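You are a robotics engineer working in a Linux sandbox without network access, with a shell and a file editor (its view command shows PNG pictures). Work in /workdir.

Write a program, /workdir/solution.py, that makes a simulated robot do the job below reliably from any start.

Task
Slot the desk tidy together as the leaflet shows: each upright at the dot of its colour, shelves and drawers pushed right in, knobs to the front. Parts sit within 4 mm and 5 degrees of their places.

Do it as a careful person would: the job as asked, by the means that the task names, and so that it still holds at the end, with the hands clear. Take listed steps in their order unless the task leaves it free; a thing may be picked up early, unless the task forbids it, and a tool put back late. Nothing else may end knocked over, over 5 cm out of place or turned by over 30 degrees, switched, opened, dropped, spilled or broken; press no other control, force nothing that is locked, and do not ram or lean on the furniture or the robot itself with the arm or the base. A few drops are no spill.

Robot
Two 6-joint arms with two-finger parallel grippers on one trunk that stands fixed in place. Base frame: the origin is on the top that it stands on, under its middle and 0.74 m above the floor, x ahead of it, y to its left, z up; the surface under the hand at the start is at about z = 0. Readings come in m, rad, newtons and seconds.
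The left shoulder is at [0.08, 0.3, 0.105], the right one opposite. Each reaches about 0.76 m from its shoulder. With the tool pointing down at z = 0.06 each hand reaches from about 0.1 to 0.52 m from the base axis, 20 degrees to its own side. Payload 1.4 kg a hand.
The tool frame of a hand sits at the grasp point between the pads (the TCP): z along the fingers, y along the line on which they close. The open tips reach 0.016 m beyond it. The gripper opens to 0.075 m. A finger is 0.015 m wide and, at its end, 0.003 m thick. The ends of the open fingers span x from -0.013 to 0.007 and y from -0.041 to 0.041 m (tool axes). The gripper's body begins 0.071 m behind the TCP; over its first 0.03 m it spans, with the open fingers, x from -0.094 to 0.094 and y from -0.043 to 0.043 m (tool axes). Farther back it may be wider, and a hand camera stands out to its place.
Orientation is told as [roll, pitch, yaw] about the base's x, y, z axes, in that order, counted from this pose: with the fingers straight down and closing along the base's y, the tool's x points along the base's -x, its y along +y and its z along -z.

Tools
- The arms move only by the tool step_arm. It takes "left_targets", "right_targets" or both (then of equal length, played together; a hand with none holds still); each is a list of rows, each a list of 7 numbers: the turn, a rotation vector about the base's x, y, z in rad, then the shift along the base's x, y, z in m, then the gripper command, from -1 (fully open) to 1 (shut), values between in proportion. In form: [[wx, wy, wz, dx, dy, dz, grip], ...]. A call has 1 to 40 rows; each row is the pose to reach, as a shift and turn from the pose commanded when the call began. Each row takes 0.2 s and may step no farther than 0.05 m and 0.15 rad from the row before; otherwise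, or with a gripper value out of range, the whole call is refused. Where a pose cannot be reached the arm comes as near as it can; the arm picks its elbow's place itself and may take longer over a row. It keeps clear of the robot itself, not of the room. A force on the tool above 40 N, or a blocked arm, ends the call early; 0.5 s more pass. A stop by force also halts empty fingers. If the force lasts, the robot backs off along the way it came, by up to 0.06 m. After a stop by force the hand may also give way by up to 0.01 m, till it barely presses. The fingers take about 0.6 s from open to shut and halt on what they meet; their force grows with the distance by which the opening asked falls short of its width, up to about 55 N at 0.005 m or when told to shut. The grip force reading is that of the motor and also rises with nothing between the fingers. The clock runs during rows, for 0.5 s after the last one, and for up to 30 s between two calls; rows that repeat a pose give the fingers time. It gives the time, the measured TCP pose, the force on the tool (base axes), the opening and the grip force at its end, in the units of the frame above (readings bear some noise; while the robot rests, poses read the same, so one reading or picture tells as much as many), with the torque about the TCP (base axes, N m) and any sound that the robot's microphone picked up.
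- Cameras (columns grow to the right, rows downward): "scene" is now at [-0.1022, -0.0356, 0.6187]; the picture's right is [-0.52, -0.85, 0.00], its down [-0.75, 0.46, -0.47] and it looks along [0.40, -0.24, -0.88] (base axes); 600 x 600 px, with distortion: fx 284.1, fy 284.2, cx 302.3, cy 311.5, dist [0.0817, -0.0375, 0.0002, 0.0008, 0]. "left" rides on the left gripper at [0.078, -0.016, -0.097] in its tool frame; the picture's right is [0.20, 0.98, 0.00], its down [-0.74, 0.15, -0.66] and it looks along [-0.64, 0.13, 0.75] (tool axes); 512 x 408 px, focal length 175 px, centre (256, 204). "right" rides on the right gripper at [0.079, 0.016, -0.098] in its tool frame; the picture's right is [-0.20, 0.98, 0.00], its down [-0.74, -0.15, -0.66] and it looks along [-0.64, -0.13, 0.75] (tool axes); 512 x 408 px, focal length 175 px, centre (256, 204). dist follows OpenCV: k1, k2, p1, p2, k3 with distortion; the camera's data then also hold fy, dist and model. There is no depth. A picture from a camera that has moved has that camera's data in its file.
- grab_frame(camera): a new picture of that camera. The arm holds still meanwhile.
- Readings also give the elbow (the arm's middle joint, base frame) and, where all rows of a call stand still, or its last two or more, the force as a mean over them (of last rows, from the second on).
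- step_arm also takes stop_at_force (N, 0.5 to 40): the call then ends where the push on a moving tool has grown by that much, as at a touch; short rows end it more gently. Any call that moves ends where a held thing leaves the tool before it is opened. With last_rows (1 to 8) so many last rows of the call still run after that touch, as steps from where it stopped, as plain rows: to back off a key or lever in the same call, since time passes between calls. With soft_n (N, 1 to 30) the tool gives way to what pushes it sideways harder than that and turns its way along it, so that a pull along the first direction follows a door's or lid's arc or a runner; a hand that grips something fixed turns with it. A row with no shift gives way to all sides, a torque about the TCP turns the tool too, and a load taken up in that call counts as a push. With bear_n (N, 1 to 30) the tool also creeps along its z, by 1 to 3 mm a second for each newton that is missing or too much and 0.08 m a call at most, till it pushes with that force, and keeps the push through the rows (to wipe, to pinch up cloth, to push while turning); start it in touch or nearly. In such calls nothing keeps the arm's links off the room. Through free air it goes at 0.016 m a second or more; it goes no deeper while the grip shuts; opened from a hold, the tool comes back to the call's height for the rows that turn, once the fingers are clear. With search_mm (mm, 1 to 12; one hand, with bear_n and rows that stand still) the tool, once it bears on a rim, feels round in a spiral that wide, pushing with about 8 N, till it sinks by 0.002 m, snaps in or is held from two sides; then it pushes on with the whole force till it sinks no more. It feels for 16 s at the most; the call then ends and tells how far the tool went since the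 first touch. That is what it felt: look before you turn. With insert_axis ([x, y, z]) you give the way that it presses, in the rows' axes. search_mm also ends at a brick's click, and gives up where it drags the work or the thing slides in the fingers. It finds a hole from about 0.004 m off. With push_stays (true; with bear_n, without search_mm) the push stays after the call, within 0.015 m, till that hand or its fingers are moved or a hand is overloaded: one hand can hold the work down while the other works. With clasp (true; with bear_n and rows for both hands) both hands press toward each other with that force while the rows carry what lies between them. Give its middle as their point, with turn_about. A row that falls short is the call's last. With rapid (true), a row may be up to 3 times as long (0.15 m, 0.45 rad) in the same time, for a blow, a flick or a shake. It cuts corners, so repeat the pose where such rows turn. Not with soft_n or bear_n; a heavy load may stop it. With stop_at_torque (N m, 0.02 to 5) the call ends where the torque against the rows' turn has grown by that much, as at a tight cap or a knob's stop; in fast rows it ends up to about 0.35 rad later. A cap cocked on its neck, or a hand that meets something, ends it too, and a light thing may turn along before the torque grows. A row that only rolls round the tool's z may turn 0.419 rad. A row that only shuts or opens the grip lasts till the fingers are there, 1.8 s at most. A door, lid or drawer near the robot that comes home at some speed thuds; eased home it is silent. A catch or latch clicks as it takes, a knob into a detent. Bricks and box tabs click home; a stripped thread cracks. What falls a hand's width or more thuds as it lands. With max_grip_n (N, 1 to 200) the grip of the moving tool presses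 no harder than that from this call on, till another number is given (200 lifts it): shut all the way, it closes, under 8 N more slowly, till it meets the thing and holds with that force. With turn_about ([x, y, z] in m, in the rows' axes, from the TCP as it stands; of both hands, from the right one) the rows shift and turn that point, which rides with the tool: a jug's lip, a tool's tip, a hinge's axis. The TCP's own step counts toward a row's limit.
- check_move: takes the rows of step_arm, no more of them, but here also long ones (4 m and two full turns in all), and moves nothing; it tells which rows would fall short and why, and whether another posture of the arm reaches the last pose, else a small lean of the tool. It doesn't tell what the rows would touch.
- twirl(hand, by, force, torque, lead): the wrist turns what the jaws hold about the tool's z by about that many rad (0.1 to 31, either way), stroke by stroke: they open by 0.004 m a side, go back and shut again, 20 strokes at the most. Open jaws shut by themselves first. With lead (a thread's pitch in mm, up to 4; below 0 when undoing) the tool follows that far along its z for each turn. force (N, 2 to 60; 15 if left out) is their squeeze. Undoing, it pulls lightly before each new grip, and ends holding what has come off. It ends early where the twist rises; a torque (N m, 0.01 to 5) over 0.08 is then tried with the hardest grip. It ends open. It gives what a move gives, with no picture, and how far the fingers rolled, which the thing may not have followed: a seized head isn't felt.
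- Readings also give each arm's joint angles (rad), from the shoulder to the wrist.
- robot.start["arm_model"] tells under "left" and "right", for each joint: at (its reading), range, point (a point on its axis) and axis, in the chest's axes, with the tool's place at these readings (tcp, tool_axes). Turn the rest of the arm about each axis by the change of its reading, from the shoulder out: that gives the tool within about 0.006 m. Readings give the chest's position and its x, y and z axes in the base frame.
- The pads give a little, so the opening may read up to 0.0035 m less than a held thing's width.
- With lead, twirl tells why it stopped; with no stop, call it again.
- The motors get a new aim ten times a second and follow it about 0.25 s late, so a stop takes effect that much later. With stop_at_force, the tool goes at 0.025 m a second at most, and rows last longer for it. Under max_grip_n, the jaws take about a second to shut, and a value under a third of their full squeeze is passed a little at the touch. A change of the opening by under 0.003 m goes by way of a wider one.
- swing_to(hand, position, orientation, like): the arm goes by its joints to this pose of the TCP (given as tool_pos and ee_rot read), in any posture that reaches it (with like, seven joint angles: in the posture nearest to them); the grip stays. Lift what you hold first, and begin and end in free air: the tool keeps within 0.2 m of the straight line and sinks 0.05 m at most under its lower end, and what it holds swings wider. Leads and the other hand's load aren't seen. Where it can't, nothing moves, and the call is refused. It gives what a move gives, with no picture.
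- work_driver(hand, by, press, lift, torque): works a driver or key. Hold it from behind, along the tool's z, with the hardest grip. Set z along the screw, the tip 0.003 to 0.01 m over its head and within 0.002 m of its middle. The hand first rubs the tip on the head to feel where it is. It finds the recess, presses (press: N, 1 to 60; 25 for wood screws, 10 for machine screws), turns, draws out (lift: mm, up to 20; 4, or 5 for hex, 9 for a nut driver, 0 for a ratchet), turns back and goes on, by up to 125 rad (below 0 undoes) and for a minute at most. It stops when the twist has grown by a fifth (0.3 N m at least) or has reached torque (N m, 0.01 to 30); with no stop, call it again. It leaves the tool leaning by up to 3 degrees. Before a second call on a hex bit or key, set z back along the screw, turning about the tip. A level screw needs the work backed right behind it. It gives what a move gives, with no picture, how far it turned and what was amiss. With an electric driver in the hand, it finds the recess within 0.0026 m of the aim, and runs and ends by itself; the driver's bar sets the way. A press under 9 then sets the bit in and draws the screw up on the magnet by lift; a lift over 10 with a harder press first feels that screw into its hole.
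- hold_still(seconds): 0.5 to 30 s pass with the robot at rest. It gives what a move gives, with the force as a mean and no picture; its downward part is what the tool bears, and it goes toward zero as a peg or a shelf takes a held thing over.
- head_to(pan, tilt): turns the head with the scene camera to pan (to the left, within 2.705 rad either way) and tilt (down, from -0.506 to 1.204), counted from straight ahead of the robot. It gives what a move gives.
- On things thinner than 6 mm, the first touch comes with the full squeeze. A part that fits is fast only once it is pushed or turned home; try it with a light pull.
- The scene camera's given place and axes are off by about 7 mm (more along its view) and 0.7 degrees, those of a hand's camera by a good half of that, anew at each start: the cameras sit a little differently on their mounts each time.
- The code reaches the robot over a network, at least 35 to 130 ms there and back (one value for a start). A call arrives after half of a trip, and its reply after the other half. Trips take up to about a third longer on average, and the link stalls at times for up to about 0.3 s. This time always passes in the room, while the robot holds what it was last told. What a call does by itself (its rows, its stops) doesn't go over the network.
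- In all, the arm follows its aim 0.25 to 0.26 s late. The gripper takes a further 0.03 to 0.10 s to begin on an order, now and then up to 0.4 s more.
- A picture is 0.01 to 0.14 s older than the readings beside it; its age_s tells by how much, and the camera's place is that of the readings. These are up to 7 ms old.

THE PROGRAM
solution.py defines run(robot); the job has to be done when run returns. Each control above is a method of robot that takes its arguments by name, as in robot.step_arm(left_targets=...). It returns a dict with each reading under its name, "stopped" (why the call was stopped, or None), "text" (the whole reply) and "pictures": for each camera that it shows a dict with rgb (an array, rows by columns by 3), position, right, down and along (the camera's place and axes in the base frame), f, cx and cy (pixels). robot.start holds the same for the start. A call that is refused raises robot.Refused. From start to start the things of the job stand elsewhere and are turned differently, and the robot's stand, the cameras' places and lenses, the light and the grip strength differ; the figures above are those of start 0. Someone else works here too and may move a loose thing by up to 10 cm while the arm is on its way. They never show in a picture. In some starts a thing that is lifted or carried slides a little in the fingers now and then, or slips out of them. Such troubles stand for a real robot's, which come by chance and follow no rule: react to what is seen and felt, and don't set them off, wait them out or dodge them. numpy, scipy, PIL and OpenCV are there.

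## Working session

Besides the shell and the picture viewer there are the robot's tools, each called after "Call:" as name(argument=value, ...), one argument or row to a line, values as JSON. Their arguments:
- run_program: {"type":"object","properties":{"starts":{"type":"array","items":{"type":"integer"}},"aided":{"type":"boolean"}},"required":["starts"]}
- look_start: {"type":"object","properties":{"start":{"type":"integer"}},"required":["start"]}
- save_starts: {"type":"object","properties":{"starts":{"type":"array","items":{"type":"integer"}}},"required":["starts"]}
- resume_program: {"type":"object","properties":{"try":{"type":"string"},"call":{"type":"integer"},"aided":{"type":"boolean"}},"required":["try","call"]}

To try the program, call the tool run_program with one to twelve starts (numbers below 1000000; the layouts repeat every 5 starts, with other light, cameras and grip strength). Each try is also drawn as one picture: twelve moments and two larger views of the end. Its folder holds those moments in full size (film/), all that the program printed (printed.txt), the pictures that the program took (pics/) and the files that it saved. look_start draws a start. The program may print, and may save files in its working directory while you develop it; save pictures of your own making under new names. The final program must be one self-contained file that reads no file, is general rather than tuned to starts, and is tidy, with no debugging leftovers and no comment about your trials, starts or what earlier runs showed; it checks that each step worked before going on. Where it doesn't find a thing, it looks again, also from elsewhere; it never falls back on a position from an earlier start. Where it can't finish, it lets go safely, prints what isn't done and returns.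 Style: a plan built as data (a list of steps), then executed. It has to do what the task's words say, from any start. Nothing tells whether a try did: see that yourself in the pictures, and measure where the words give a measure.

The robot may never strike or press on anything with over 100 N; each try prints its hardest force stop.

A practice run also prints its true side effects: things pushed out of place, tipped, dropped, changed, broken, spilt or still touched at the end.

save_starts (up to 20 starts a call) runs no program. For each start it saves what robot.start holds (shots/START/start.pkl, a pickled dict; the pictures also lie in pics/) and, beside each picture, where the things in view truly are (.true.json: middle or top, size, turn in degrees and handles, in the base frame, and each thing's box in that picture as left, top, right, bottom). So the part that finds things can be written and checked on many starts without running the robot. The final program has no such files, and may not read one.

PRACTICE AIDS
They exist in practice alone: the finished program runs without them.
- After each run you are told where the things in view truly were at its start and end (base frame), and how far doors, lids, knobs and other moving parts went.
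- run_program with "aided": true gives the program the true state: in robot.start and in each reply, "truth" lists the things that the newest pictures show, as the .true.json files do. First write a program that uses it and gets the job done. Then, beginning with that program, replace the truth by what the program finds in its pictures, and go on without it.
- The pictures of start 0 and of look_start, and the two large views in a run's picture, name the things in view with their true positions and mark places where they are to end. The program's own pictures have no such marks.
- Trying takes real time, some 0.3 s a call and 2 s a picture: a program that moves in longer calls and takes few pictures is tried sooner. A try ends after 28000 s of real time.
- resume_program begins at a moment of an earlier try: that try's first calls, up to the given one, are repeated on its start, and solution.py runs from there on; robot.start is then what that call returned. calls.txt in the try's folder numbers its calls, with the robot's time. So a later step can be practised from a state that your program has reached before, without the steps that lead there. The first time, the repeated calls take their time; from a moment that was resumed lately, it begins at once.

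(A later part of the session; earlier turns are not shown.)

```bash
cd /workdir; ls; wc -l src/*.py; cat dev/build.sh; cat dev/e4.py; cat dev/prelude.py
```

```text
dev
pics
runs
shots
solution.py
src
start0
v
   104 src/a_geom.py
   194 src/b_shape.py
    93 src/c_parts.py
   328 src/d_vision.py
   119 src/e_kin.py
   182 src/f_room.py
   199 src/g_arm.py
   290 src/h_bench.py
    56 src/i_survey.py
    95 src/j_kinds.py
   273 src/k_choose.py
   149 src/l_handle.py
   287 src/m_tuck.py
    86 src/n_run.py
  2455 total
#!/bin/bash
cd /workdir; cat src/[a-y]_*.py dev/prelude.py "$@" > solution.py
PEEK = False
def peek(t, tag, play=None):
    a = t.hold.arm; F = t.mouth[:3, :3].T @ a.force * t.signs; m = t.measured; seen = ''
    if PEEK and play != 0:
        with supposing(t.bench):
            view = a.look(); b = t.bench; r = b.base
            fit = Fit(view, b.group(r, r.pose), freedom(view.pose, 2, 0.6), b.strangers(r), 8)
            r.seat = fit.motion @ r.pose
            refit_held(b, t.hold, view); seen = t.measured
    debug(f'  > {tag:8s}', m, 'F', F.round(1), 'seen', seen)
_run = run
def run(robot):
    try: _run(robot)
    finally: save_log()
def peek_push(b, a, step, depth): debug('  > nudge', round(depth, 1), ((b.base.pose @ step.mouth)[:3, :3].T @ a.force).round(1))
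import pickle, sys
np.set_printoptions(precision=2, suppress=True, linewidth=170)
LOG = []
def tw(T):
    t = pose_twist(T); return np.round(np.r_[t[:3] / MM, t[3:] / DEG], 2)
NOW = [0]
DEBUG = open('debug.txt', 'w', buffering=1) if __name__ != '__main__' and 'STUB' not in globals() else None
np.set_printoptions(legacy='1.25')
def debug(*a): print(f'{NOW[0]:6.1f}', *a, file=DEBUG)
NAMES = {}
def keep(tag, view, bodies, others, fit=None):
    if not hasattr(view, 'kept'): view.kept = cv2.imencode('.jpg', view.rgb.round().astype(np.uint8), [cv2.IMWRITE_JPEG_QUALITY, 96])[1]
    LOG.append(dict(tag=tag, t=NOW[0], rgb=view.kept, focal=view.focal, centre=view.centre, dist=view.dist, read=view.read, pose=view.pose.copy(), blind=np.packbits(view.blind),
        bodies=[(NAMES.get(id(s)), p) for s, p in bodies], others=[(NAMES.get(id(s)), p) for s, p in others], motion=None if fit is None else fit.motion, quality=None if fit is None else fit.quality))
TRACE = []
def trace(a):
    r = a.reply; h = a.hand; NOW[0] = r['t']
    if r['stopped'] or 'reach' in r['text'] or 'sound' in r['text'] or 'heard' in r['text']: debug('NOTE', r['stopped'], [l for l in r['text'].split('\n') if not l.startswith(('left_', 'right_', 'chest', 'head', 't:'))])
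    TRACE.append(dict(hand=h, t=r['t'], aim=a.aim.copy(), reading=a.joints.copy(), way=a.way.copy(), force=a.force.copy(), torque=np.array(r[h + '_torque']), q=np.array(r[h + '_joint angles']), pos=np.array(r[h+'_tool_pos']), text=r['text'][-300:]))
def which_layout(robot):
    L = robot.start.get('truth', [dict(name='desk tidy base', centre=(0.247, 0.114))])
    while isinstance(L, dict): L = L.get('things') or L.get('scene') or sum((v if isinstance(v, list) else [] for v in L.values()), [])
    c = [t['centre'] for t in L if t['name'] == 'desk tidy base'][0]
    return int(np.argmin([np.hypot(c[0] - x, c[1] - y) for x, y, _ in LAYOUTS['base']]))
def save_log():
    pickle.dump(TRACE, open('trace.pkl', 'wb'))
    pickle.dump(LOG, open('log.pkl', 'wb'))
TRUE = {'desk tidy base': 'base', 'long board holder': 'long holder', 'short board holder': 'short holder', 'desk tidy leaflet': 'leaflet',
        'pink mini drawer': 'pink drawer', 'green mini drawer': 'mint drawer', 'purple mini drawer': 'purple drawer'}
LAYOUTS = {'base': [(0.257,-0.309,-95),(0.297,0.102,-74),(0.248,0.089,-84),(0.247,0.114,-91),(0.259,0.105,-112)],
 'long holder': [(0.42,-0.063,-93),(0.387,0.402,-89),(0.416,0.364,-94),(0.421,0.387,-90),(0.386,0.404,-75)],
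 'short holder': [(0.327,-0.526,-90),(0.318,-0.13,-65),(0.2,-0.143,-88),(0.235,-0.119,-73),(0.146,-0.13,-68)],
 'shelf rest': [(0.171,-0.009,-65),(0.194,0.38,-69),(0.24,0.366,-85),(0.223,0.405,-77),(0.192,0.385,-101)],
 'pink drawer': [(0.18,-0.607,-117),(0.205,-0.274,-92),(0.224,-0.276,-92),(0.22,-0.269,-87),(0.237,-0.275,-94)],
 'mint drawer': [(0.194,-0.76,-120),(0.276,-0.393,-54),(0.199,-0.367,-89),(0.197,-0.368,-118),(0.254,-0.379,-55)],
 'purple drawer': [(0.452,-0.693,-85),(0.416,-0.303,-103),(0.362,-0.252,-83),(0.405,-0.18,-102),(0.48,-0.176,-73)]}
def set_layout(b, n):
    T = b.things
    NAMES.update({id(t.shape): k for k, t in T.items()})
    for k, v in LAYOUTS.items():
        T[k].put(None, on_table(v[n][0], v[n][1], v[n][2] * DEG) @ shift(y=0.006 * ('drawer' in k)))
    for c, x in (('green', -57), ('red', -19), ('blue', 19), ('yellow', 57)): T[c + ' upright'].put(T['short holder'], shift(x * MM))
_kit = unpacked_kit
def unpacked_kit():
    things = _kit(); NAMES.update({id(t.shape): k for k, t in things.items()}); return things

def checkpoint(b, number):
    if 'STUB' in globals(): return ''
    name = lambda c: None if c is None else getattr(c, 'name', None) or c.hand
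    state = dict(number=number, t=NOW[0], things={k: (name(t.carrier), t.seat, t.place) for k, t in b.things.items()}, fitted={PLAN.index(s): p.name for s, p in b.fitted.items()}, doubt=b.doubt.matrix, head=(b.head.read, b.head.fix),
                 arms=[{k: v for k, v in vars(a).items() if k not in ('robot', 'link', 'told', 'reply')} for a in b.arms], links=[vars(a.link) for a in b.arms])
    pickle.dump(state, open(f'state{number}.pkl', 'wb')); return ''
def restore(b, state):
    owners = {**b.things, **{a.hand: a for a in b.arms}, None: None}
    for k, (c, seat, place) in state['things'].items(): t = b.things[k]; t.carrier, t.seat, t.place = owners[c], seat, place
    b.fitted = {PLAN[k]: b.things[p] for k, p in state['fitted'].items()}
    b.doubt.matrix = state['doubt']; b.head.read, b.head.fix = state['head']
    for a, v, l in zip(b.arms, state['arms'], state['links']): vars(a).update(v); vars(a.link).update(l)
```

```bash
cd /workdir; cat src/n_run.py; cat src/m_tuck.py
```

```text
# ---------------------------------------------------------------- the plan

def fitting(title, parts, kind, home):
    return Step(title, fit_part, parts, kind, home)


FITTINGS = [
    fitting("stand the back board in the base", ("back board",), BOARD, at(y=BOARD_Y)),
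    *[fitting(f"stand the {colour} upright at its dot", (colour + " upright",), UPRIGHT, at(x)) for colour, x in SLOT_X.items()],
    fitting("slot the panda rail over the uprights", ("panda rail",), RAIL, at(0, RAIL_Y, 120)),
    fitting("slide the lemon panel down the middle", ("lemon panel",), PANEL, at(0, PANEL_Y, 20)),
    fitting("push in the left shelf", SHELVES, SHELF, at(-66.5, -3, SHELF_LEVELS[0] + 0.3)),
    fitting("push in the lower right shelf", SHELVES, SHELF, at(66.5, -3, SHELF_LEVELS[0] + 0.3)),
    fitting("push in the upper right shelf", SHELVES, SHELF, at(66.5, -3, SHELF_LEVELS[1] + 0.3)),
    fitting("push in the pink drawer", ("pink drawer",), DRAWER, at(-66.5, -3, 20)),
    fitting("push in the mint drawer", ("mint drawer",), DRAWER, at(66.5, -3, 20)),
    fitting("push in the purple drawer", ("purple drawer",), DRAWER, at(66.5, -3, SHELF_LEVELS[0] + 6.1)),
]

PLAN = [
    Step("find the parts", survey),
    Step("set the base down within reach", place_base),
    *FITTINGS,
    Step("check the shelves and drawers", check_slides),
]


# ---------------------------------------------------------------- carrying it out

def seek(bench, part):
    """Finds a part that has left the fingers: where it came from, or else standing on the table."""
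    if part.carrier is not None:
        with suppress(Trouble):
            return bench.inspect(part.root, lambda view: bench.refit(view, part, *SEATED))
        bench.stand(part, part.pose, 60)
    bench.stand_back()
    bench.glance(anywhere=True)
    return bench.inspect(part)


def recover(bench, step):
    """After trouble: gets hands and things into a state from which a step can begin anew."""
    hold = bench.hold
    if hold is not None and not hold.is_firm:
        release(bench, *hold.origin)
        seek(bench, hold.part)
    if bench.hold is not None and hold.part is bench.base:
        set_down(bench, *hold.origin)
    bench.stand_back()
    if step is FITTINGS[0] and bench.hold is None and not bench.fitted:
        place_base(bench, step)


def attempt(bench, step):
    for tries_left in (2, 1, 0):
        try:
            return step.action(bench, step)
        except Trouble as trouble:
            if not tries_left:
                raise
            print(f"Trying again to {step.title}: {trouble}.")
            debug("TROUBLE", trouble)
            recover(bench, step)


def let_go(bench):
    """Puts back what a hand still holds, and takes both hands clear."""
    with suppress(Trouble):
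        if bench.hold is not None:
            (set_down if bench.hold.is_firm else release)(bench, *bench.hold.origin)
    for arm in bench.arms:
        with suppress(Trouble):
            bench.park(arm)


def run(robot):
    bench = Bench(robot)
    for number, step in enumerate(PLAN):
        try:
            debug("STEP", number, step.title, checkpoint(bench, number))
            attempt(bench, step)
        except Trouble as trouble:
            let_go(bench)
            print(f"Stopped: {trouble}. Not done:", "; ".join(step.title for step in PLAN[number:]))
            return
    print("The desk tidy is together.")
# ---------------------------------------------------------------- fitting a part

class Tuck:
    """Works the held part into its slot, tilted so that one corner goes in first and finds the walls.

    The state tells where that corner is from its place at the mouth (u across, v along, w inward; mm), how the
    part is turned about it (degrees), and how it pushes (N). u and v count toward the walls at that corner.
    """

    def __init__(self, bench, step, corner, offset):
        self.bench, self.hold, self.step, self.kind = bench, bench.hold, step, step.kind
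        self.signs = np.array([*corner, 1])
        self.turn_signs = np.array([corner[1], -corner[0], -corner[0] * corner[1]]) * DEG
        self.corner = at(*np.multiply(self.kind.half, corner))
        self.state = dict(u=-self.kind.inset[0], v=offset - self.kind.inset[1], w=-self.kind.run_up,
                          skew=self.kind.tilt[1], tilt=self.kind.tilt[0], yaw=0, push_u=0, push_v=0, push_w=0)

    @property
    def mouth(self):
        return self.bench.base.pose @ self.step.mouth @ self.corner

    @property
    def measured(self):
        twist = pose_twist(inverse(self.mouth) @ self.hold.part.pose @ self.kind.end @ self.corner)
        return np.r_[twist[:3] * self.signs / MM, twist[3:] / self.turn_signs]

    @property
    def depth(self):
        return self.step.depth_of(inverse(self.bench.base.pose) @ self.hold.part.pose)

    def is_astray(self, slack=0):
        """Whether the leading corner is so far aside that it cannot be in the slot."""
        u, v, w = self.measured[:3]
        return abs(u) > 4.5 + slack or (abs(v) > 6.5 + slack and w > 9)

    def tool(self, values):
        pose = twist_pose(np.r_[values[:3] * self.signs * MM, values[3:6] * self.turn_signs])
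        return self.mouth @ pose @ inverse(self.hold.part.seat @ self.kind.end @ self.corner)

    def values(self, **changes):
        return np.array(list({**self.state, **changes}.values()), float)

    def look(self, play):
        """Finds the base and the held part in a new picture; tells whether the base showed."""
        view = self.bench.sight(self.hold.arm, self.bench.base, play)
        check_grip(self.hold)
        if view:
            refit_held(self.bench, self.hold, view)
        return bool(view)

    def approach(self):
        """Brings the part near its slot, following the base if that has been moved."""
        for _ in range(3):
            expected = self.bench.base.pose
            near = self.values(v=self.state["v"] + self.kind.stand_off, w=self.state["w"] - 12)
            self.bench.reach(self.hold.arm, self.tool(near))
            if not self.look(1):
                break
            if apart(expected, self.bench.base.pose) < 0.03:
                return
        raise Trouble("the base is not under the hand")

    def hover(self):
        arm, lead = self.hold.arm, self.hold.part.seat @ self.kind.end @ self.corner
        for back in (4, 0):
            pose = arm.link.eased(self.tool(self.values(w=self.state["w"] - back)), -0.03)
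            arm.settle(pose, lead[:3, 3], (1 + back / 2) * MM)
            if not self.look(1):
                raise Trouble("the base does not show under the hand")
        arm.settle(self.tool(self.values()), lead[:3, 3])
        peek(self, "hover", 1)

    def anchor(self, axes):
        """Takes the corner's place along some axes to be where it is."""
        self.state.update({axis: value for axis, value in zip("uvw", self.measured) if axis in axes})

    def go(self, rows, at_corner=True, wiggle=(0, 0, 0, 0, 0, 0), **changes):
        """Goes to a changed state in some rows, pushing at the corner or at the middle of the end."""
        path = np.linspace(self.values(), self.values(**changes), rows + 1)
        path[:, :6] += np.sin(np.outer(np.linspace(0, 2 * np.pi, rows + 1), (1, 2, 1, 1, 2, 1))) * wiggle
        self.state.update(changes)
        point = self.hold.part.seat @ self.kind.end @ (self.corner if at_corner else np.eye(4))
        self.hold.arm.press([self.tool(values) for values in path], point[:3, 3],
                            (path[:, 6:] * self.signs) @ self.mouth[:3, :3].T)

    def lifting(self, push_u, push_v):
        """By how many newtons a sideways push at the corner takes it off the mouth, the joints being soft."""
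        arm, point = self.hold.arm, (self.hold.part.seat @ self.kind.end @ self.corner)[:3, 3]
        levers = (self.mouth[:3, :3] * self.signs).T @ arm.link.levers(arm.joints, point)
        giving = levers / STIFFNESS @ levers[2]
        return max(-giving[:2] @ (push_u, push_v) / giving[2], 0)

    def catch(self):
        """Slides the leading corner over the mouth until it meets the slot's side; tells whether it sank in."""
        kind = self.kind
        if kind.backing:
            self.go(4, v=self.state["v"] - kind.backing)
        self.go(2 + int(kind.run_up / 2), w=kind.touch[0])
        peek(self, "touch")
        self.go(2, push_w=kind.touch[1])
        for _ in range(2):
            if (short := kind.touch[0] - self.measured[2]) > 3:
                self.go(3, w=self.state["w"] + short - 1.5)
                peek(self, "lower")
        self.go(8, u=0.5, v=0 if kind.weigh else self.state["v"], push_u=1.5, push_v=kind.weigh,
                push_w=kind.touch[1] + self.lifting(1.5, kind.weigh) * (kind.touch[1] > 0))
        peek(self, "slide")
        if self.is_astray(2):
            return False
        self.anchor("uvw" if kind.weigh else "uw")
        self.go(6, tilt=1.5, w=self.state["w"] + 4, push_u=0.5, push_v=kind.weigh / 2, push_w=kind.force)
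        peek(self, "untilt")
        for _ in range(2):
            if self.measured[2] < 6:
                self.anchor("w")
                self.go(8, wiggle=(0, not kind.tilt[1], 0, 0, 0.5, kind.wiggle), w=self.state["w"] + 4)
                peek(self, "sink")
        return self.measured[2] > 2.5

    def sweep(self):
        """Takes the far corner off the rim and lets the leading one slide to the slot's end."""
        self.anchor("uvw")
        self.go(3, w=max(self.state["w"] - 2.5, 3), skew=self.kind.tilt[1], push_u=0.3, push_w=0)
        peek(self, "lift")
        self.go(8, wiggle=(0, 0, 0, 0, 0, self.kind.wiggle / 2), v=max(self.state["v"], 0) + 1, push_v=1.0)
        peek(self, "sweep")

    def work_in(self):
        """Pushes the part on as deep as it is to be held, rocking it where it sticks."""
        kind, goal, stalls = self.kind, self.hold.depth, 0
        while stalls < 3:
            before = self.depth
            self.anchor("uvw")
            w = min(self.state["w"] + max(3.5, 0.3 * self.state["w"]), goal + 2)
            skew = kind.tilt[1] * np.interp(w, (4.5, 8, 14), (1, 0.55, 0))
            rock = np.array((0, 0.5 * (skew == 0), 0, 0.3, 0.4, kind.wiggle)) * (0.7 + 0.5 * stalls)
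            self.go(8, False, rock, w=w, skew=skew, tilt=0, push_u=0, push_v=0.8 * (skew > 0),
                    push_w=kind.force * (1 + 0.5 * stalls))
            peek(self, "work in")
            if self.depth > goal - 1 or self.is_astray(1.5):
                return
            stalls = stalls + 1 if self.depth < before + 1 else 0

    def enter(self):
        """Tells whether the part went in, and shows in its slot deep enough to be let go."""
        if not self.catch():
            return False
        for _ in range(2):
            if self.kind.tilt[1] and not self.kind.weigh and self.depth < 10:
                self.sweep()
            self.work_in()
            self.look(3)
            peek(self, "check", 0)
            if self.is_astray() or self.measured[2] < 2.5:
                break
            if self.depth > self.kind.least_hold - 3.5:
                return True
        return False

    def back_out(self):
        arm, way = self.hold.arm, max(self.measured[2], 0) + self.kind.run_up + 4
        arm.relax()
        arm.glide(arm.link.eased(shift(*self.mouth[:3, 2] * -way * MM) @ arm.pose, -0.03), 0.003)
        self.bench.doubt.widen(self.bench.base, (2, 2, 0.7))


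def tuck_in(bench, step):
    """Brings the held part to its slot and in, trying other corners as needed, and lets it go."""
    kind, hold = step.kind, bench.hold
    corners = [corner for corner in kind.corners if
               hand_room(hold.arm, bench.base.pose @ step.seat(-kind.run_up - 4, corner) @ inverse(hold.part.seat)) > -0.02]
    tucks = [Tuck(bench, step, *choice) for choice in zip(cycle(corners or kind.corners), (0, 0, -1, 1, 1, -1, 0, 0))]
    tucks[0].approach()
    for tuck in tucks:
        debug("== tuck", hold.part.name, tucks.index(tuck), tuck.signs)
        try:
            tuck.hover()
            if tuck.enter():
                break
        except Trouble:
            debug("tuck trouble", sys.exc_info()[1])
            check_grip(hold)
        tuck.back_out()
    else:
        raise Trouble(f"the {hold.part.name} does not go in")
    bench.fitted[step] = hold.part
    release(bench, bench.base, step.seat(min(tuck.depth, kind.depth)))


def depth_in_picture(bench, view, step):
    """The share that is found of those edges of a fitted part that tell its depth, and the depth that suits best."""
    kind, part, base, found = step.kind, bench.fitted[step], bench.base.pose, [(0.0, 0.0)]
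    others = [thing.body for thing in bench.known() if thing is not part]
    onward = shift(*(inverse(view.pose) @ base @ step.mouth)[:3, 2] * MM)
    for start in np.arange(kind.depth, kind.least_hold - 14, -5):
        pose = base @ step.seat(start)
        fit = Fit(view, [(part.shape, pose)], freedom(pose @ kind.end, (0.5, 0.5, 2), (0.8, 0.8, 0.4)), others, 4, ShadedOutline)
        if fit.count:
            telling = fit.outline.weight * np.minimum(np.abs(fit.outline.travel(onward)) / 0.35, 1)
            depth = step.depth_of(inverse(base) @ fit.motion @ pose)
            expected = abs(depth - step.depth_of(part.seat)) < 4
            found.append((fit.match @ telling / (telling.sum() + 2) + 0.04 * expected, depth))
    keep("depth", view, [(part.shape, base @ step.home)], others)
    debug("seen", part.name, "believed", round(step.depth_of(part.seat) - kind.depth, 1), [(round(q, 2), round(d - kind.depth, 1)) for q, d in sorted(found)[:-5:-1]])
    return max(found)


def measure_depth(bench, step, first_view):
    """Looks from the front how deep a fitted part sits, from several places if need be."""
    kind, part = step.kind, bench.fitted[step]
    front = bench.viewpoints(apply(part.pose, np.multiply(kind.push_at, MM)), 0, heading(bench.base.pose) + np.pi / 2,
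                             15 if kind.slides_level else 40)
    for arm, pose in islice(cycle(islice(front, 3)), first_view, first_view + 3):
        bench.reach(arm, pose)
        view = bench.sight(arm, bench.base)
        quality, depth = depth_in_picture(bench, view, step) if view else (0, 0)
        if quality > 0.33:
            part.seat = step.seat(min(depth, kind.depth))
            return depth
    raise Trouble(f"the {part.name} does not show in the tidy")


def push_on(bench, step, goal, force):
    """Pushes a fitted part toward a depth with shaking fingertips, never far ahead of it; gives the depth they reach."""
    kind, part, base = step.kind, bench.fitted[step], bench.base
    start = step.depth_of(part.seat)
    arm, tool = next(fingertip_pushes(bench, step, part, start, SCANT), (None, None))
    if arm is None:
        raise Trouble(f"the fingers cannot get at the {part.name}")
    tips = inverse(kind.end) @ tool @ at(z=16)

    def reached():
        return (apply(inverse(base.pose @ step.mouth) @ arm.pose, 16 * MM * Z) - tips[:3, 3])[2] / MM

    arm.set_fingers(0)
    bench.reach(arm, base.pose @ step.seat(start - 12) @ tool)
    bench.sight(arm, base)
    arm.settle(base.pose @ step.seat(start - 5) @ tool, tolerance=1.3 * MM)
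    mouth, phase, stalls = base.pose @ step.mouth, np.linspace(0, 2 * np.pi, 9), 0
    while stalls < 2 and (depth := reached()) < goal + 0.5:
        shake = (0.6 + stalls) * np.c_[np.sin(2 * phase), np.sin(phase)]
        poses = [mouth @ at(*place) @ tips @ at(z=-16) for place in np.c_[shake, np.linspace(depth, min(depth + 9, goal), 9)]]
        arm.press(poses, 16 * MM * Z, [mouth[:3, 2] * force] * 9)
        stalls = stalls + 1 if reached() < depth + 2 else 0
        peek_push(bench, arm, step, reached())
    part.seat = step.seat(np.clip(reached(), start, kind.depth))
    bench.doubt.widen(base, (2, 2, 0.7))
    bench.sight(arm, base, 3)
    depth = reached()
    debug("pushed", part.name, round(start - kind.depth, 1), round(depth - kind.depth, 1), arm.force)
    arm.relax()
    arm.glide(arm.link.eased(base.pose @ step.seat(depth - 20) @ tool), 0.005)
    return depth


def push_home(bench, step):
    """Makes sure that a fitted part is right in, pushing harder as needed.

    Each time that the fingertips get all the way, a picture that shows the part a little short counts for less.
    """
    kind, slack = step.kind, 2.2
    for turn_number, (beyond, force) in enumerate(((-0.5, 0.3), (1, 0.6), (2, 1), (3, 1.5), (4, 2))):
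        if measure_depth(bench, step, turn_number) > kind.depth - slack:
            return
        if push_on(bench, step, kind.depth + beyond, force * kind.force) > kind.depth - 1.5:
            slack += 5
    raise Trouble(f"the {bench.fitted[step].name} does not go right in")


def fit_part(bench, step):
    bench.glance()
    if step not in bench.fitted:
        if bench.hold is None:
            fetch(bench, step)
        tuck_in(bench, step)
    push_home(bench, step)
    bench.stand_back()


def check_slides(bench, step):
    """Sees that no shelf or drawer has crept out again, and takes the hands clear."""
    for done in FITTINGS:
        if done.kind.slides_level:
            push_home(bench, done)
    bench.stand_back()
```

```bash
cd /workdir; cat src/j_kinds.py src/k_choose.py
```

```text
# ---------------------------------------------------------------- how each kind of part is held and fitted

@dataclass(frozen=True, eq=False)
class Kind:
    """Lengths are in mm and angles in degrees; poses and points are in the part's own frame.

    end is the middle of the end that goes in first, with x across the part's thickness, y along the end and
    z the way in. half is that end's half size, and depth the way from the slot's mouth to home.
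    """

    grips: list
    opening: float
    thickness: float
    lift: float
    end: np.ndarray = None
    half: tuple = (0, 0)
    depth: float = 0
    least_hold: float = 0
    run_up: float = 6
    stand_off: float = 0
    corners: tuple = ((1, 1), (-1, -1), (1, -1), (-1, 1))
    tilt: tuple = (6, 0)
    inset: tuple = (3, 0)
    backing: float = 0
    weigh: float = 0
    touch: tuple = (1.5, 1.5)
    force: float = 1.5
    wiggle: float = 0.7
    push_at: tuple = None
    spare_grips: tuple = ()
    table_rise: float = 0

    @property
    def slides_level(self):
        return abs(self.end[2, 2]) < 0.5


def end_frame(point, across, way):
    return at(*point) @ frame(np.c_[across, cross(way, across), way])


def plate_grips(*rows):
    """Grips from above on a plate that faces y, looking along it either way: (offset, height, lean)."""
    return [grip_pose((side * x, 0, z), 90 - 90 * side, lean) for x, z, lean in rows for side in (1, -1)]


def tip_grips(y, z, leans):
    """Grips across x, looking along y, told by where the fingertips come."""
    return [grip_pose((0, y, z), 90, lean) @ at(z=-16) for lean in leans]


BASE = Kind([grip_pose((0, -3, 24), facing, lean) for lean in (0, 12, 22, 30, -15) for facing in (90, -90)], 69, 64, 25)
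BOARD = Kind(plate_grips(*[(-10, 92, lean) for lean in (12, 0, 25)], *[(-10, 108, lean) for lean in (38, -12, 50)],
                         (-50, 92, 12), (-50, 108, 38)), 24, 6, 26,
             end_frame((0, 0, 6), Y, -Z), (3, 80), 14, 14, tilt=(7, 3), inset=(3, 4), push_at=(0, 0, 124))
UPRIGHT = Kind([grip_pose((0, y, z), facing, lean) for y, z, facing, lean in (
    (-8, 122, 90, 12), (-8, 124, 90, 0), (-12, 118, 90, 25), (-15, 115, 90, 37), (-20, 110, 90, 50), (-25, 105, 90, 62),
    (8, 126, -90, 0), (8, 126, -90, 15), (8, 126, -90, 30))], 24, 9, 26,
    end_frame((0, -3, 6), X, -Z), (4.5, 33), 14, 14, stand_off=25, corners=((1, 1), (-1, 1)), tilt=(7, 7), inset=(3, 0), backing=6, wiggle=1.2, push_at=(0, 9, 148))
RAIL = Kind(plate_grips((0, 48, 15), (0, 48, 0), (-10, 42, 15), (0, 48, 30), (0, 48, 45), (0, 50, 55), (-60, 32, 30), (-60, 32, 45)), 24, 6, 26,
            end_frame((0, 0, 14), Y, -Z), (3, 100), 14, 12, run_up=20, tilt=(8, 0), wiggle=0.5, push_at=(0, 0, 66))
PANEL = Kind(plate_grips((0, 56, 28), (-10, 58, 15), (-15, 45, 15), (-15, 45, 30), (-22, 68, 0), (0, 56, 45), (-20, 34, 15)), 22, 6, 26,
             end_frame((0, 0, 0), Y, -Z), (3, 35), 103, 25, run_up=8, corners=((1, 1),), tilt=(1.5, 0), inset=(2, 0), touch=(-1, 0), push_at=(0, 0, 62))
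SHELF = Kind(tip_grips(-39, -5, (25, 15, 35, 5, 45)), 72, 57, 22, end_frame((0, 45, 3), -Z, Y), (3, 28.5), 90, 22,
             corners=((1, 1), (-1, 1)), tilt=(7, 0), touch=(3, 1), force=1, wiggle=1.2, push_at=(0, -45, 3), spare_grips=tip_grips(38, -5, (0, -15, 15, -30)), table_rise=7)
DRAWER = Kind(tip_grips(-32, 8, (25, 35, 15, 45, 5)), 68, 49, 22, end_frame((0, 44, 17.5), X, Y), (24.5, 17.5), 89, 34,
              corners=((1, 1), (-1, 1)), tilt=(6, 6), inset=(2, 5), weigh=0.8, touch=(4, 0.6), force=1, push_at=(0, -56, 18),
              spare_grips=tip_grips(0, 8, (0, 20, -20, 40)))


@dataclass(frozen=True, eq=False)
class Step:
    """One line of the plan: an action, and for a part: which ones would do, their kind and the home in the base."""

    title: str
    action: object
    parts: tuple = ()
    kind: Kind = None
    home: np.ndarray = None

    @cached_property
    def mouth(self):
        """Where the part's leading end enters, in the base's frame."""
        return self.home @ self.kind.end @ at(z=-self.kind.depth)

    def seat(self, depth, corner=(0, 0)):
        """The part's pose in the base at some depth, tilted so that a corner leads."""
        tilt = np.multiply(self.kind.tilt, corner) * DEG
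        return self.mouth @ at(z=depth) @ spin(tilt[1], -tilt[0]) @ inverse(self.kind.end)

    def depth_of(self, seat):
        """How far in the middle of the leading end is, for a pose of the part in the base."""
        return (inverse(self.mouth) @ seat @ self.kind.end)[2, 3] / MM


# ---------------------------------------------------------------- choosing hands, grips and places

AMPLE, ENOUGH, SCANT = 0.02, 0.0, -0.04
FARTHEST = 0.45


@dataclass(eq=False)
class Hold:
    """A hand and its grip on a part, and how deep the part can be held in its slot.

    Once the part is taken, origin is the carrier and seat that it came from, and first_seat its pose in the hand.
    """

    arm: Arm
    part: Thing
    kind: Kind
    grip: np.ndarray
    depth: float = 0
    origin: tuple = None
    first_seat: np.ndarray = None

    @property
    def is_firm(self):
        return abs(self.arm.opening / MM - self.kind.thickness + 0.7) < 2.5


def built_before(bench, step):
    """What stands in the base when a step comes up, in the base's frame."""
    earlier = [(bench.things[done.parts[0]].shape.hull, done.home) for done in FITTINGS[:FITTINGS.index(step)]]
    return [(bench.base.shape.hull, np.eye(4)), *earlier]


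@cache
def held_depths(bench, step):
    """For each grip: how far the part can go in before the fingers, opened a little, would meet the tidy."""
    kind, depths = step.kind, np.r_[0:step.kind.depth:2, step.kind.depth]
    skin, found = gripper_skin(kind.thickness + 8), []
    for grip in kind.grips:
        gaps = gaps_to(built_before(bench, step), np.array([apply(step.seat(depth) @ grip, skin) for depth in depths])).min(0)
        found.append(np.r_[-1, depths][np.argmin(np.r_[gaps, 0] > 2.5 * MM)])
    return found


def standing_poses(pose, kind):
    """The part's poses that the hand has to reach exactly to take it up or put it down."""
    return np.stack([pose, at(z=kind.lift / 2) @ pose], axis=-3)


def fitting_poses(step, depth):
    """The part's seats that the hand has to reach: tilted before the mouth, and as deep as it is held."""
    return np.array([step.seat(-step.kind.run_up, step.kind.corners[0]), step.seat(0), step.seat(depth)])


def room_at(arm, grip, poses):
    return hand_room(arm, poses @ grip).min(-1)


def is_clear(bench, hold, poses, margin, but=()):
    """Whether the open hand stays off everything else at some poses of the part."""
    sweep = Sweep(hold.arm, bench.obstacles([hold.part, *but]), hold.kind.opening * MM)
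    return sweep.gaps(hold.arm.link.joints(poses @ hold.grip)).min() > margin


def takings(bench, part, kind, grips, but=()):
    """The room that each hand has with each grip to take a part from where it stands; -1 where it cannot."""
    poses, rooms = standing_poses(part.pose, kind), np.full((2, len(grips)), -1.0)
    for (a, arm), (g, grip) in product(enumerate(bench.arms), enumerate(grips)):
        room = room_at(arm, grip, poses)
        if room > SCANT and is_clear(bench, Hold(arm, part, kind, grip), poses, MM, but):
            rooms[a, g] = room
    return rooms


def fittings(bench, step, bases):
    """The room that each hand has with each grip to fit a part, for some poses of the base."""
    kind = step.kind
    return np.array([[room_at(arm, grip, bases[:, None] @ fitting_poses(step, depth)) - (depth < kind.least_hold)
                      for grip, depth in zip(kind.grips, held_depths(bench, step))] for arm in bench.arms])


def merit(taking, fitting):
    """How good each hand and grip is (first two axes): its least room, counted less for later grips."""
    rank = np.arange(fitting.shape[1])[:, None] / fitting.shape[1]
    room = np.minimum(np.minimum(taking[..., None], fitting) + 0.02, 0.25)
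    return np.minimum(room, room * (1 - 0.3 * rank))


def best_hold(bench, step, parts, least, anywhere=False):
    """The best way to take one of some parts from where it stands (or from anywhere) into its place."""
    kind, options = step.kind, []
    fitting = fittings(bench, step, bench.base.pose[None])
    for part in parts:
        taking = np.ones(fitting.shape[:2]) if anywhere else takings(bench, part, kind, kind.grips)
        options += [(score, Hold(bench.arms[a], part, kind, kind.grips[g], held_depths(bench, step)[g]))
                    for (a, g, _), score in np.ndenumerate(merit(taking, fitting)) if score > least]
    for score, hold in sorted(options, key=lambda option: -option[0]):
        if is_clear(bench, hold, bench.base.pose @ fitting_poses(step, hold.depth)[:2], 4 * MM):
            debug("hold", step.title, hold.part.name, hold.arm.hand, [g is hold.grip for g in kind.grips].index(True), hold.depth, round(score, 2))
            return hold
    return None


def table_poses(rows):
    """Poses on the table for rows of x, y and heading."""
    poses = np.tile(np.eye(4), (len(rows), 1, 1))
    poses[:, :3, :3], poses[:, :2, 3] = about(2, rows[:, 2]), rows[:, :2]
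    return poses


def gaps_round(bench, poses, points, but):
    """How far some points of a thing would stay from all else and from the table's back, for each of some poses."""
    placed = points @ poses[:, :3, :3].transpose(0, 2, 1) + poses[:, None, :3, 3]
    return np.minimum(gaps_to(bench.obstacles(but), placed).min(0), FARTHEST + 0.01 - placed[..., 0].max(1))


WORKING_AREA = Hull(np.r_[grid((-111, 111), (-58, 58), (0, 20)), grid((-105, 105), [-150], (25, 60))] * MM)


def stopovers(bench, part, kind):
    """Free places, as (carrier, seat), where a part can be put down and taken up anew."""
    if kind is SHELF:
        places = [(bench.things["shelf rest"], at(x, 0, 14)) for x in (-88, 0, 88)]
        places += [(bench.things[name], at(x, y, 20)) for name, y in (("long holder", -33), ("short holder", -28))
                   for x in (-45, 0, 45)]
        return [(carrier, seat) for carrier, seat in places
                if gaps_round(bench, (carrier.pose @ seat)[None], part.shape.hull.dots(0.01), [part, carrier])[0] > 0.015]
    if kind is DRAWER:
        poses = table_poses(grid(np.arange(0.15, 0.42, 0.02), np.arange(-0.6, 0.6, 0.02), np.arange(-135, -44, 22.5) * DEG))
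        poses = poses[gaps_round(bench, poses, part.shape.hull.dots(0.02), [part]) > 0.025]
        return [(None, pose) for pose in poses[WORKING_AREA.distance(apply(inverse(bench.base.pose), poses[:, :3, 3])) > 0.07]]
    return []


def best_stopover(bench, step, parts, least):
    """A hold, a carrier and a seat by way of which one of some parts can get to its place."""
    kind, options = step.kind, []
    fitting = fittings(bench, step, bench.base.pose[None])
    for part in parts:
        places = stopovers(bench, part, kind)
        if not places:
            continue
        grips = [at(z=kind.table_rise * (part.carrier is None)) @ grip for grip in (*kind.grips, *kind.spare_grips)]
        poses = np.array([seat if carrier is None else carrier.pose @ seat for carrier, seat in places])
        there = np.array([[room_at(arm, grip, standing_poses(poses, kind)) for grip in grips] for arm in bench.arms])
        onward = np.minimum(there[:, :len(kind.grips)] - 0.02, fitting + 0.02).max((0, 1))
        score = np.minimum(np.minimum(takings(bench, part, kind, grips)[..., None] + 0.02, there), onward).clip(max=0.25)
        score = np.minimum(score, score * (1 - 0.5 * norm(poses[:, :3, 3] - part.pose[:3, 3])))
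        options += [(score[a, g, p], Hold(bench.arms[a], part, kind, grips[g]), places[p], poses[p])
                    for a, g, p in np.argwhere(score > least)]
    for score, hold, place, pose in sorted(options, key=lambda option: -option[0])[:60]:
        with supposing(bench):
            hold.part.put(*place)
            if is_clear(bench, hold, standing_poses(pose, kind), MM) and best_hold(bench, step, [hold.part], least):
                debug("stopover", hold.part.name, hold.arm.hand, round(score, 2), tw(pose))
                return hold, place
    return None


def best_move(bench, step, least):
    """The next move for a step: a hold, and the place of a stopover or None if the part can go straight in."""
    parts = bench.loose(step.parts)
    hold = best_hold(bench, step, parts, least)
    return (hold, None) if hold else best_stopover(bench, step, parts, least)


@contextmanager
def supposing(bench):
    """Lets things be moved in thought only."""
    before = [(thing, dict(vars(thing))) for thing in bench.things.values()]
    try:
        yield
    finally:
        for thing, state in before:
            vars(thing).update(state)


def fingertip_pushes(bench, step, part, depth, least):
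    """Hands and tool poses (in the part's frame) with which the shut fingertips can push it from a depth to home."""
    kind, way, options = step.kind, step.kind.end[:3, 2], []
    seats = np.array([step.seat(depth - 12), step.seat((depth + kind.depth) / 2), step.seat(kind.depth + 1)])
    for facing, lean, roll in product(range(0, 360, 30), range(0, 61, 10), (0, 45, -45, 90, -90)):
        tool = grip_pose(kind.push_at - 5 * Z * kind.slides_level, facing, lean) @ spin(z=roll * DEG) @ at(z=-16)
        tip = apply(tool, grid((-6, 6), (-3, 3), [16]) * MM)
        tool = shift(*way * (np.dot(kind.push_at, way) * MM - (tip @ way).max())) @ tool
        for arm in bench.arms:
            room = room_at(arm, tool, bench.base.pose @ seats)
            if room > least + 0.04:
                options.append((min(room, 0.2) + 0.15 * tool[:3, 2] @ way - 0.0004 * abs(roll), arm, tool))
    for score, arm, tool in sorted(options, key=lambda option: -option[0]):
        shank = gripper_skin(0)[gripper_skin(0)[:, 2] < 0]
        if part.shape.hull.distance(apply(tool, shank)).min() > -MM and \
                Sweep(arm, bench.obstacles([part]), 0).gaps(arm.link.joints(bench.base.pose @ seats @ tool)).min() > 2 * MM:
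            debug("push", arm.hand, round(score, 2), tool[:3, 2], tool[:3, 0])
            yield arm, tool


def rehearse(bench, pose, least):
    """Whether all parts could be fitted with the base at a pose, the hands having some least room."""
    with supposing(bench):
        bench.base.put(None, pose)
        for step in FITTINGS:
            hold, stopover = best_move(bench, step, least) or (None, None)
            if stopover:
                hold = best_hold(bench, step, [hold.part], least, anywhere=True)
            if hold is None:
                debug("rehearsal fails", step.title, tw(pose))
                return False
            hold.part.put(bench.base, step.home)
            if hold.depth < step.kind.depth and not any(fingertip_pushes(bench, step, hold.part, hold.depth, least)):
                debug("rehearsal fails to push", step.title, tw(pose))
                return False
    return True


def step_scores(bench, poses):
    """For each step and each of some poses of the base: roughly how much room the hands would have."""
    scores, gone = [], [bench.base]
    for step in FITTINGS:
        kind, fitting, parts = step.kind, fittings(bench, step, poses), bench.loose(step.parts)
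        taking = np.array([takings(bench, part, kind, [*kind.grips, *kind.spare_grips], gone) for part in parts])
        score = merit(taking[..., :len(kind.grips)].max(0), fitting).max((0, 1))
        if kind.spare_grips:
            share = np.where(taking.max(2).min(0) > 0, 0.6, 0.35)
            score = np.maximum(score, (share[:, None] * fitting.max(1).clip(max=0.3)).max(0) - 0.02)
        scores.append(score)
        gone += parts
    return np.array(scores)


def base_poses(bench, points, margin):
    """Poses between the arms' stands, or near its present one, at which some points of the base stay free."""
    y = bench.base.pose[1, 3]
    poses = table_poses(grid(np.arange(0.22, 0.4, 0.015), np.arange(min(y, -0.15) - 0.1, max(y, 0.15) + 0.1, 0.015),
                             np.arange(-150, -22, 7.5) * DEG))
    gaps = gaps_round(bench, poses, points, [bench.base])
    return poses[gaps > margin], gaps[gaps > margin]


def carries(bench, poses):
    """For each of some poses: the best hold for carrying the base there, and how good that is."""
    putting = np.array([[room_at(arm, grip, standing_poses(poses, BASE)) for grip in BASE.grips] for arm in bench.arms])
    merits = merit(takings(bench, bench.base, BASE, BASE.grips), putting).reshape(2 * len(BASE.grips), len(poses))
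    holds = [Hold(arm, bench.base, BASE, grip) for arm in bench.arms for grip in BASE.grips]
    return [holds[index] for index in merits.argmax(0)], merits.max(0)


def best_base_pose(bench):
    """A free pose for the base at which the hands have most room for all steps."""
    poses, gaps = base_poses(bench, WORKING_AREA.dots(0.02), 0.01)
    scores = step_scores(bench, poses)
    total = scores.min(0) + 0.3 * scores.mean(0) + np.minimum(gaps, 0.03) - 0.03 * (carries(bench, poses)[1] < 0.03)
    total -= 0.15 * np.array([apart(bench.base.pose, pose) for pose in poses])
    best = []
    for index in np.argsort(-total)[:600]:
        if len(best) < 10 and total[index] > -0.1 and all(apart(poses[index], poses[other]) > 0.03 for other in best):
            best.append(index)
    for least, index in product((AMPLE, ENOUGH), best):
        debug("base pose", tw(poses[index]), round(total[index], 3), round(gaps[index], 3), scores[:, index])
        if rehearse(bench, poses[index], least):
            return poses[index]
    raise Trouble("there is no place for the base at which the hands reach all parts")


def best_carry(bench, goal):
    """A hold on the base and the pose to carry it to: a goal, or else a free one on the way there."""
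    poses = np.r_[goal[None], base_poses(bench, bench.base.shape.hull.dots(0.02), 0.02)[0]]
    holds, merits = carries(bench, poses)
    index = np.argmin([apart(pose, goal) for pose in poses] + (merits < 0.03) + 9 * (merits < 0))
    debug("carry", holds[index].arm.hand, round(merits[index], 2), tw(poses[index]))
    if merits[index] < 0:
        raise Trouble("no hand can carry the base")
    return holds[index], poses[index]
```

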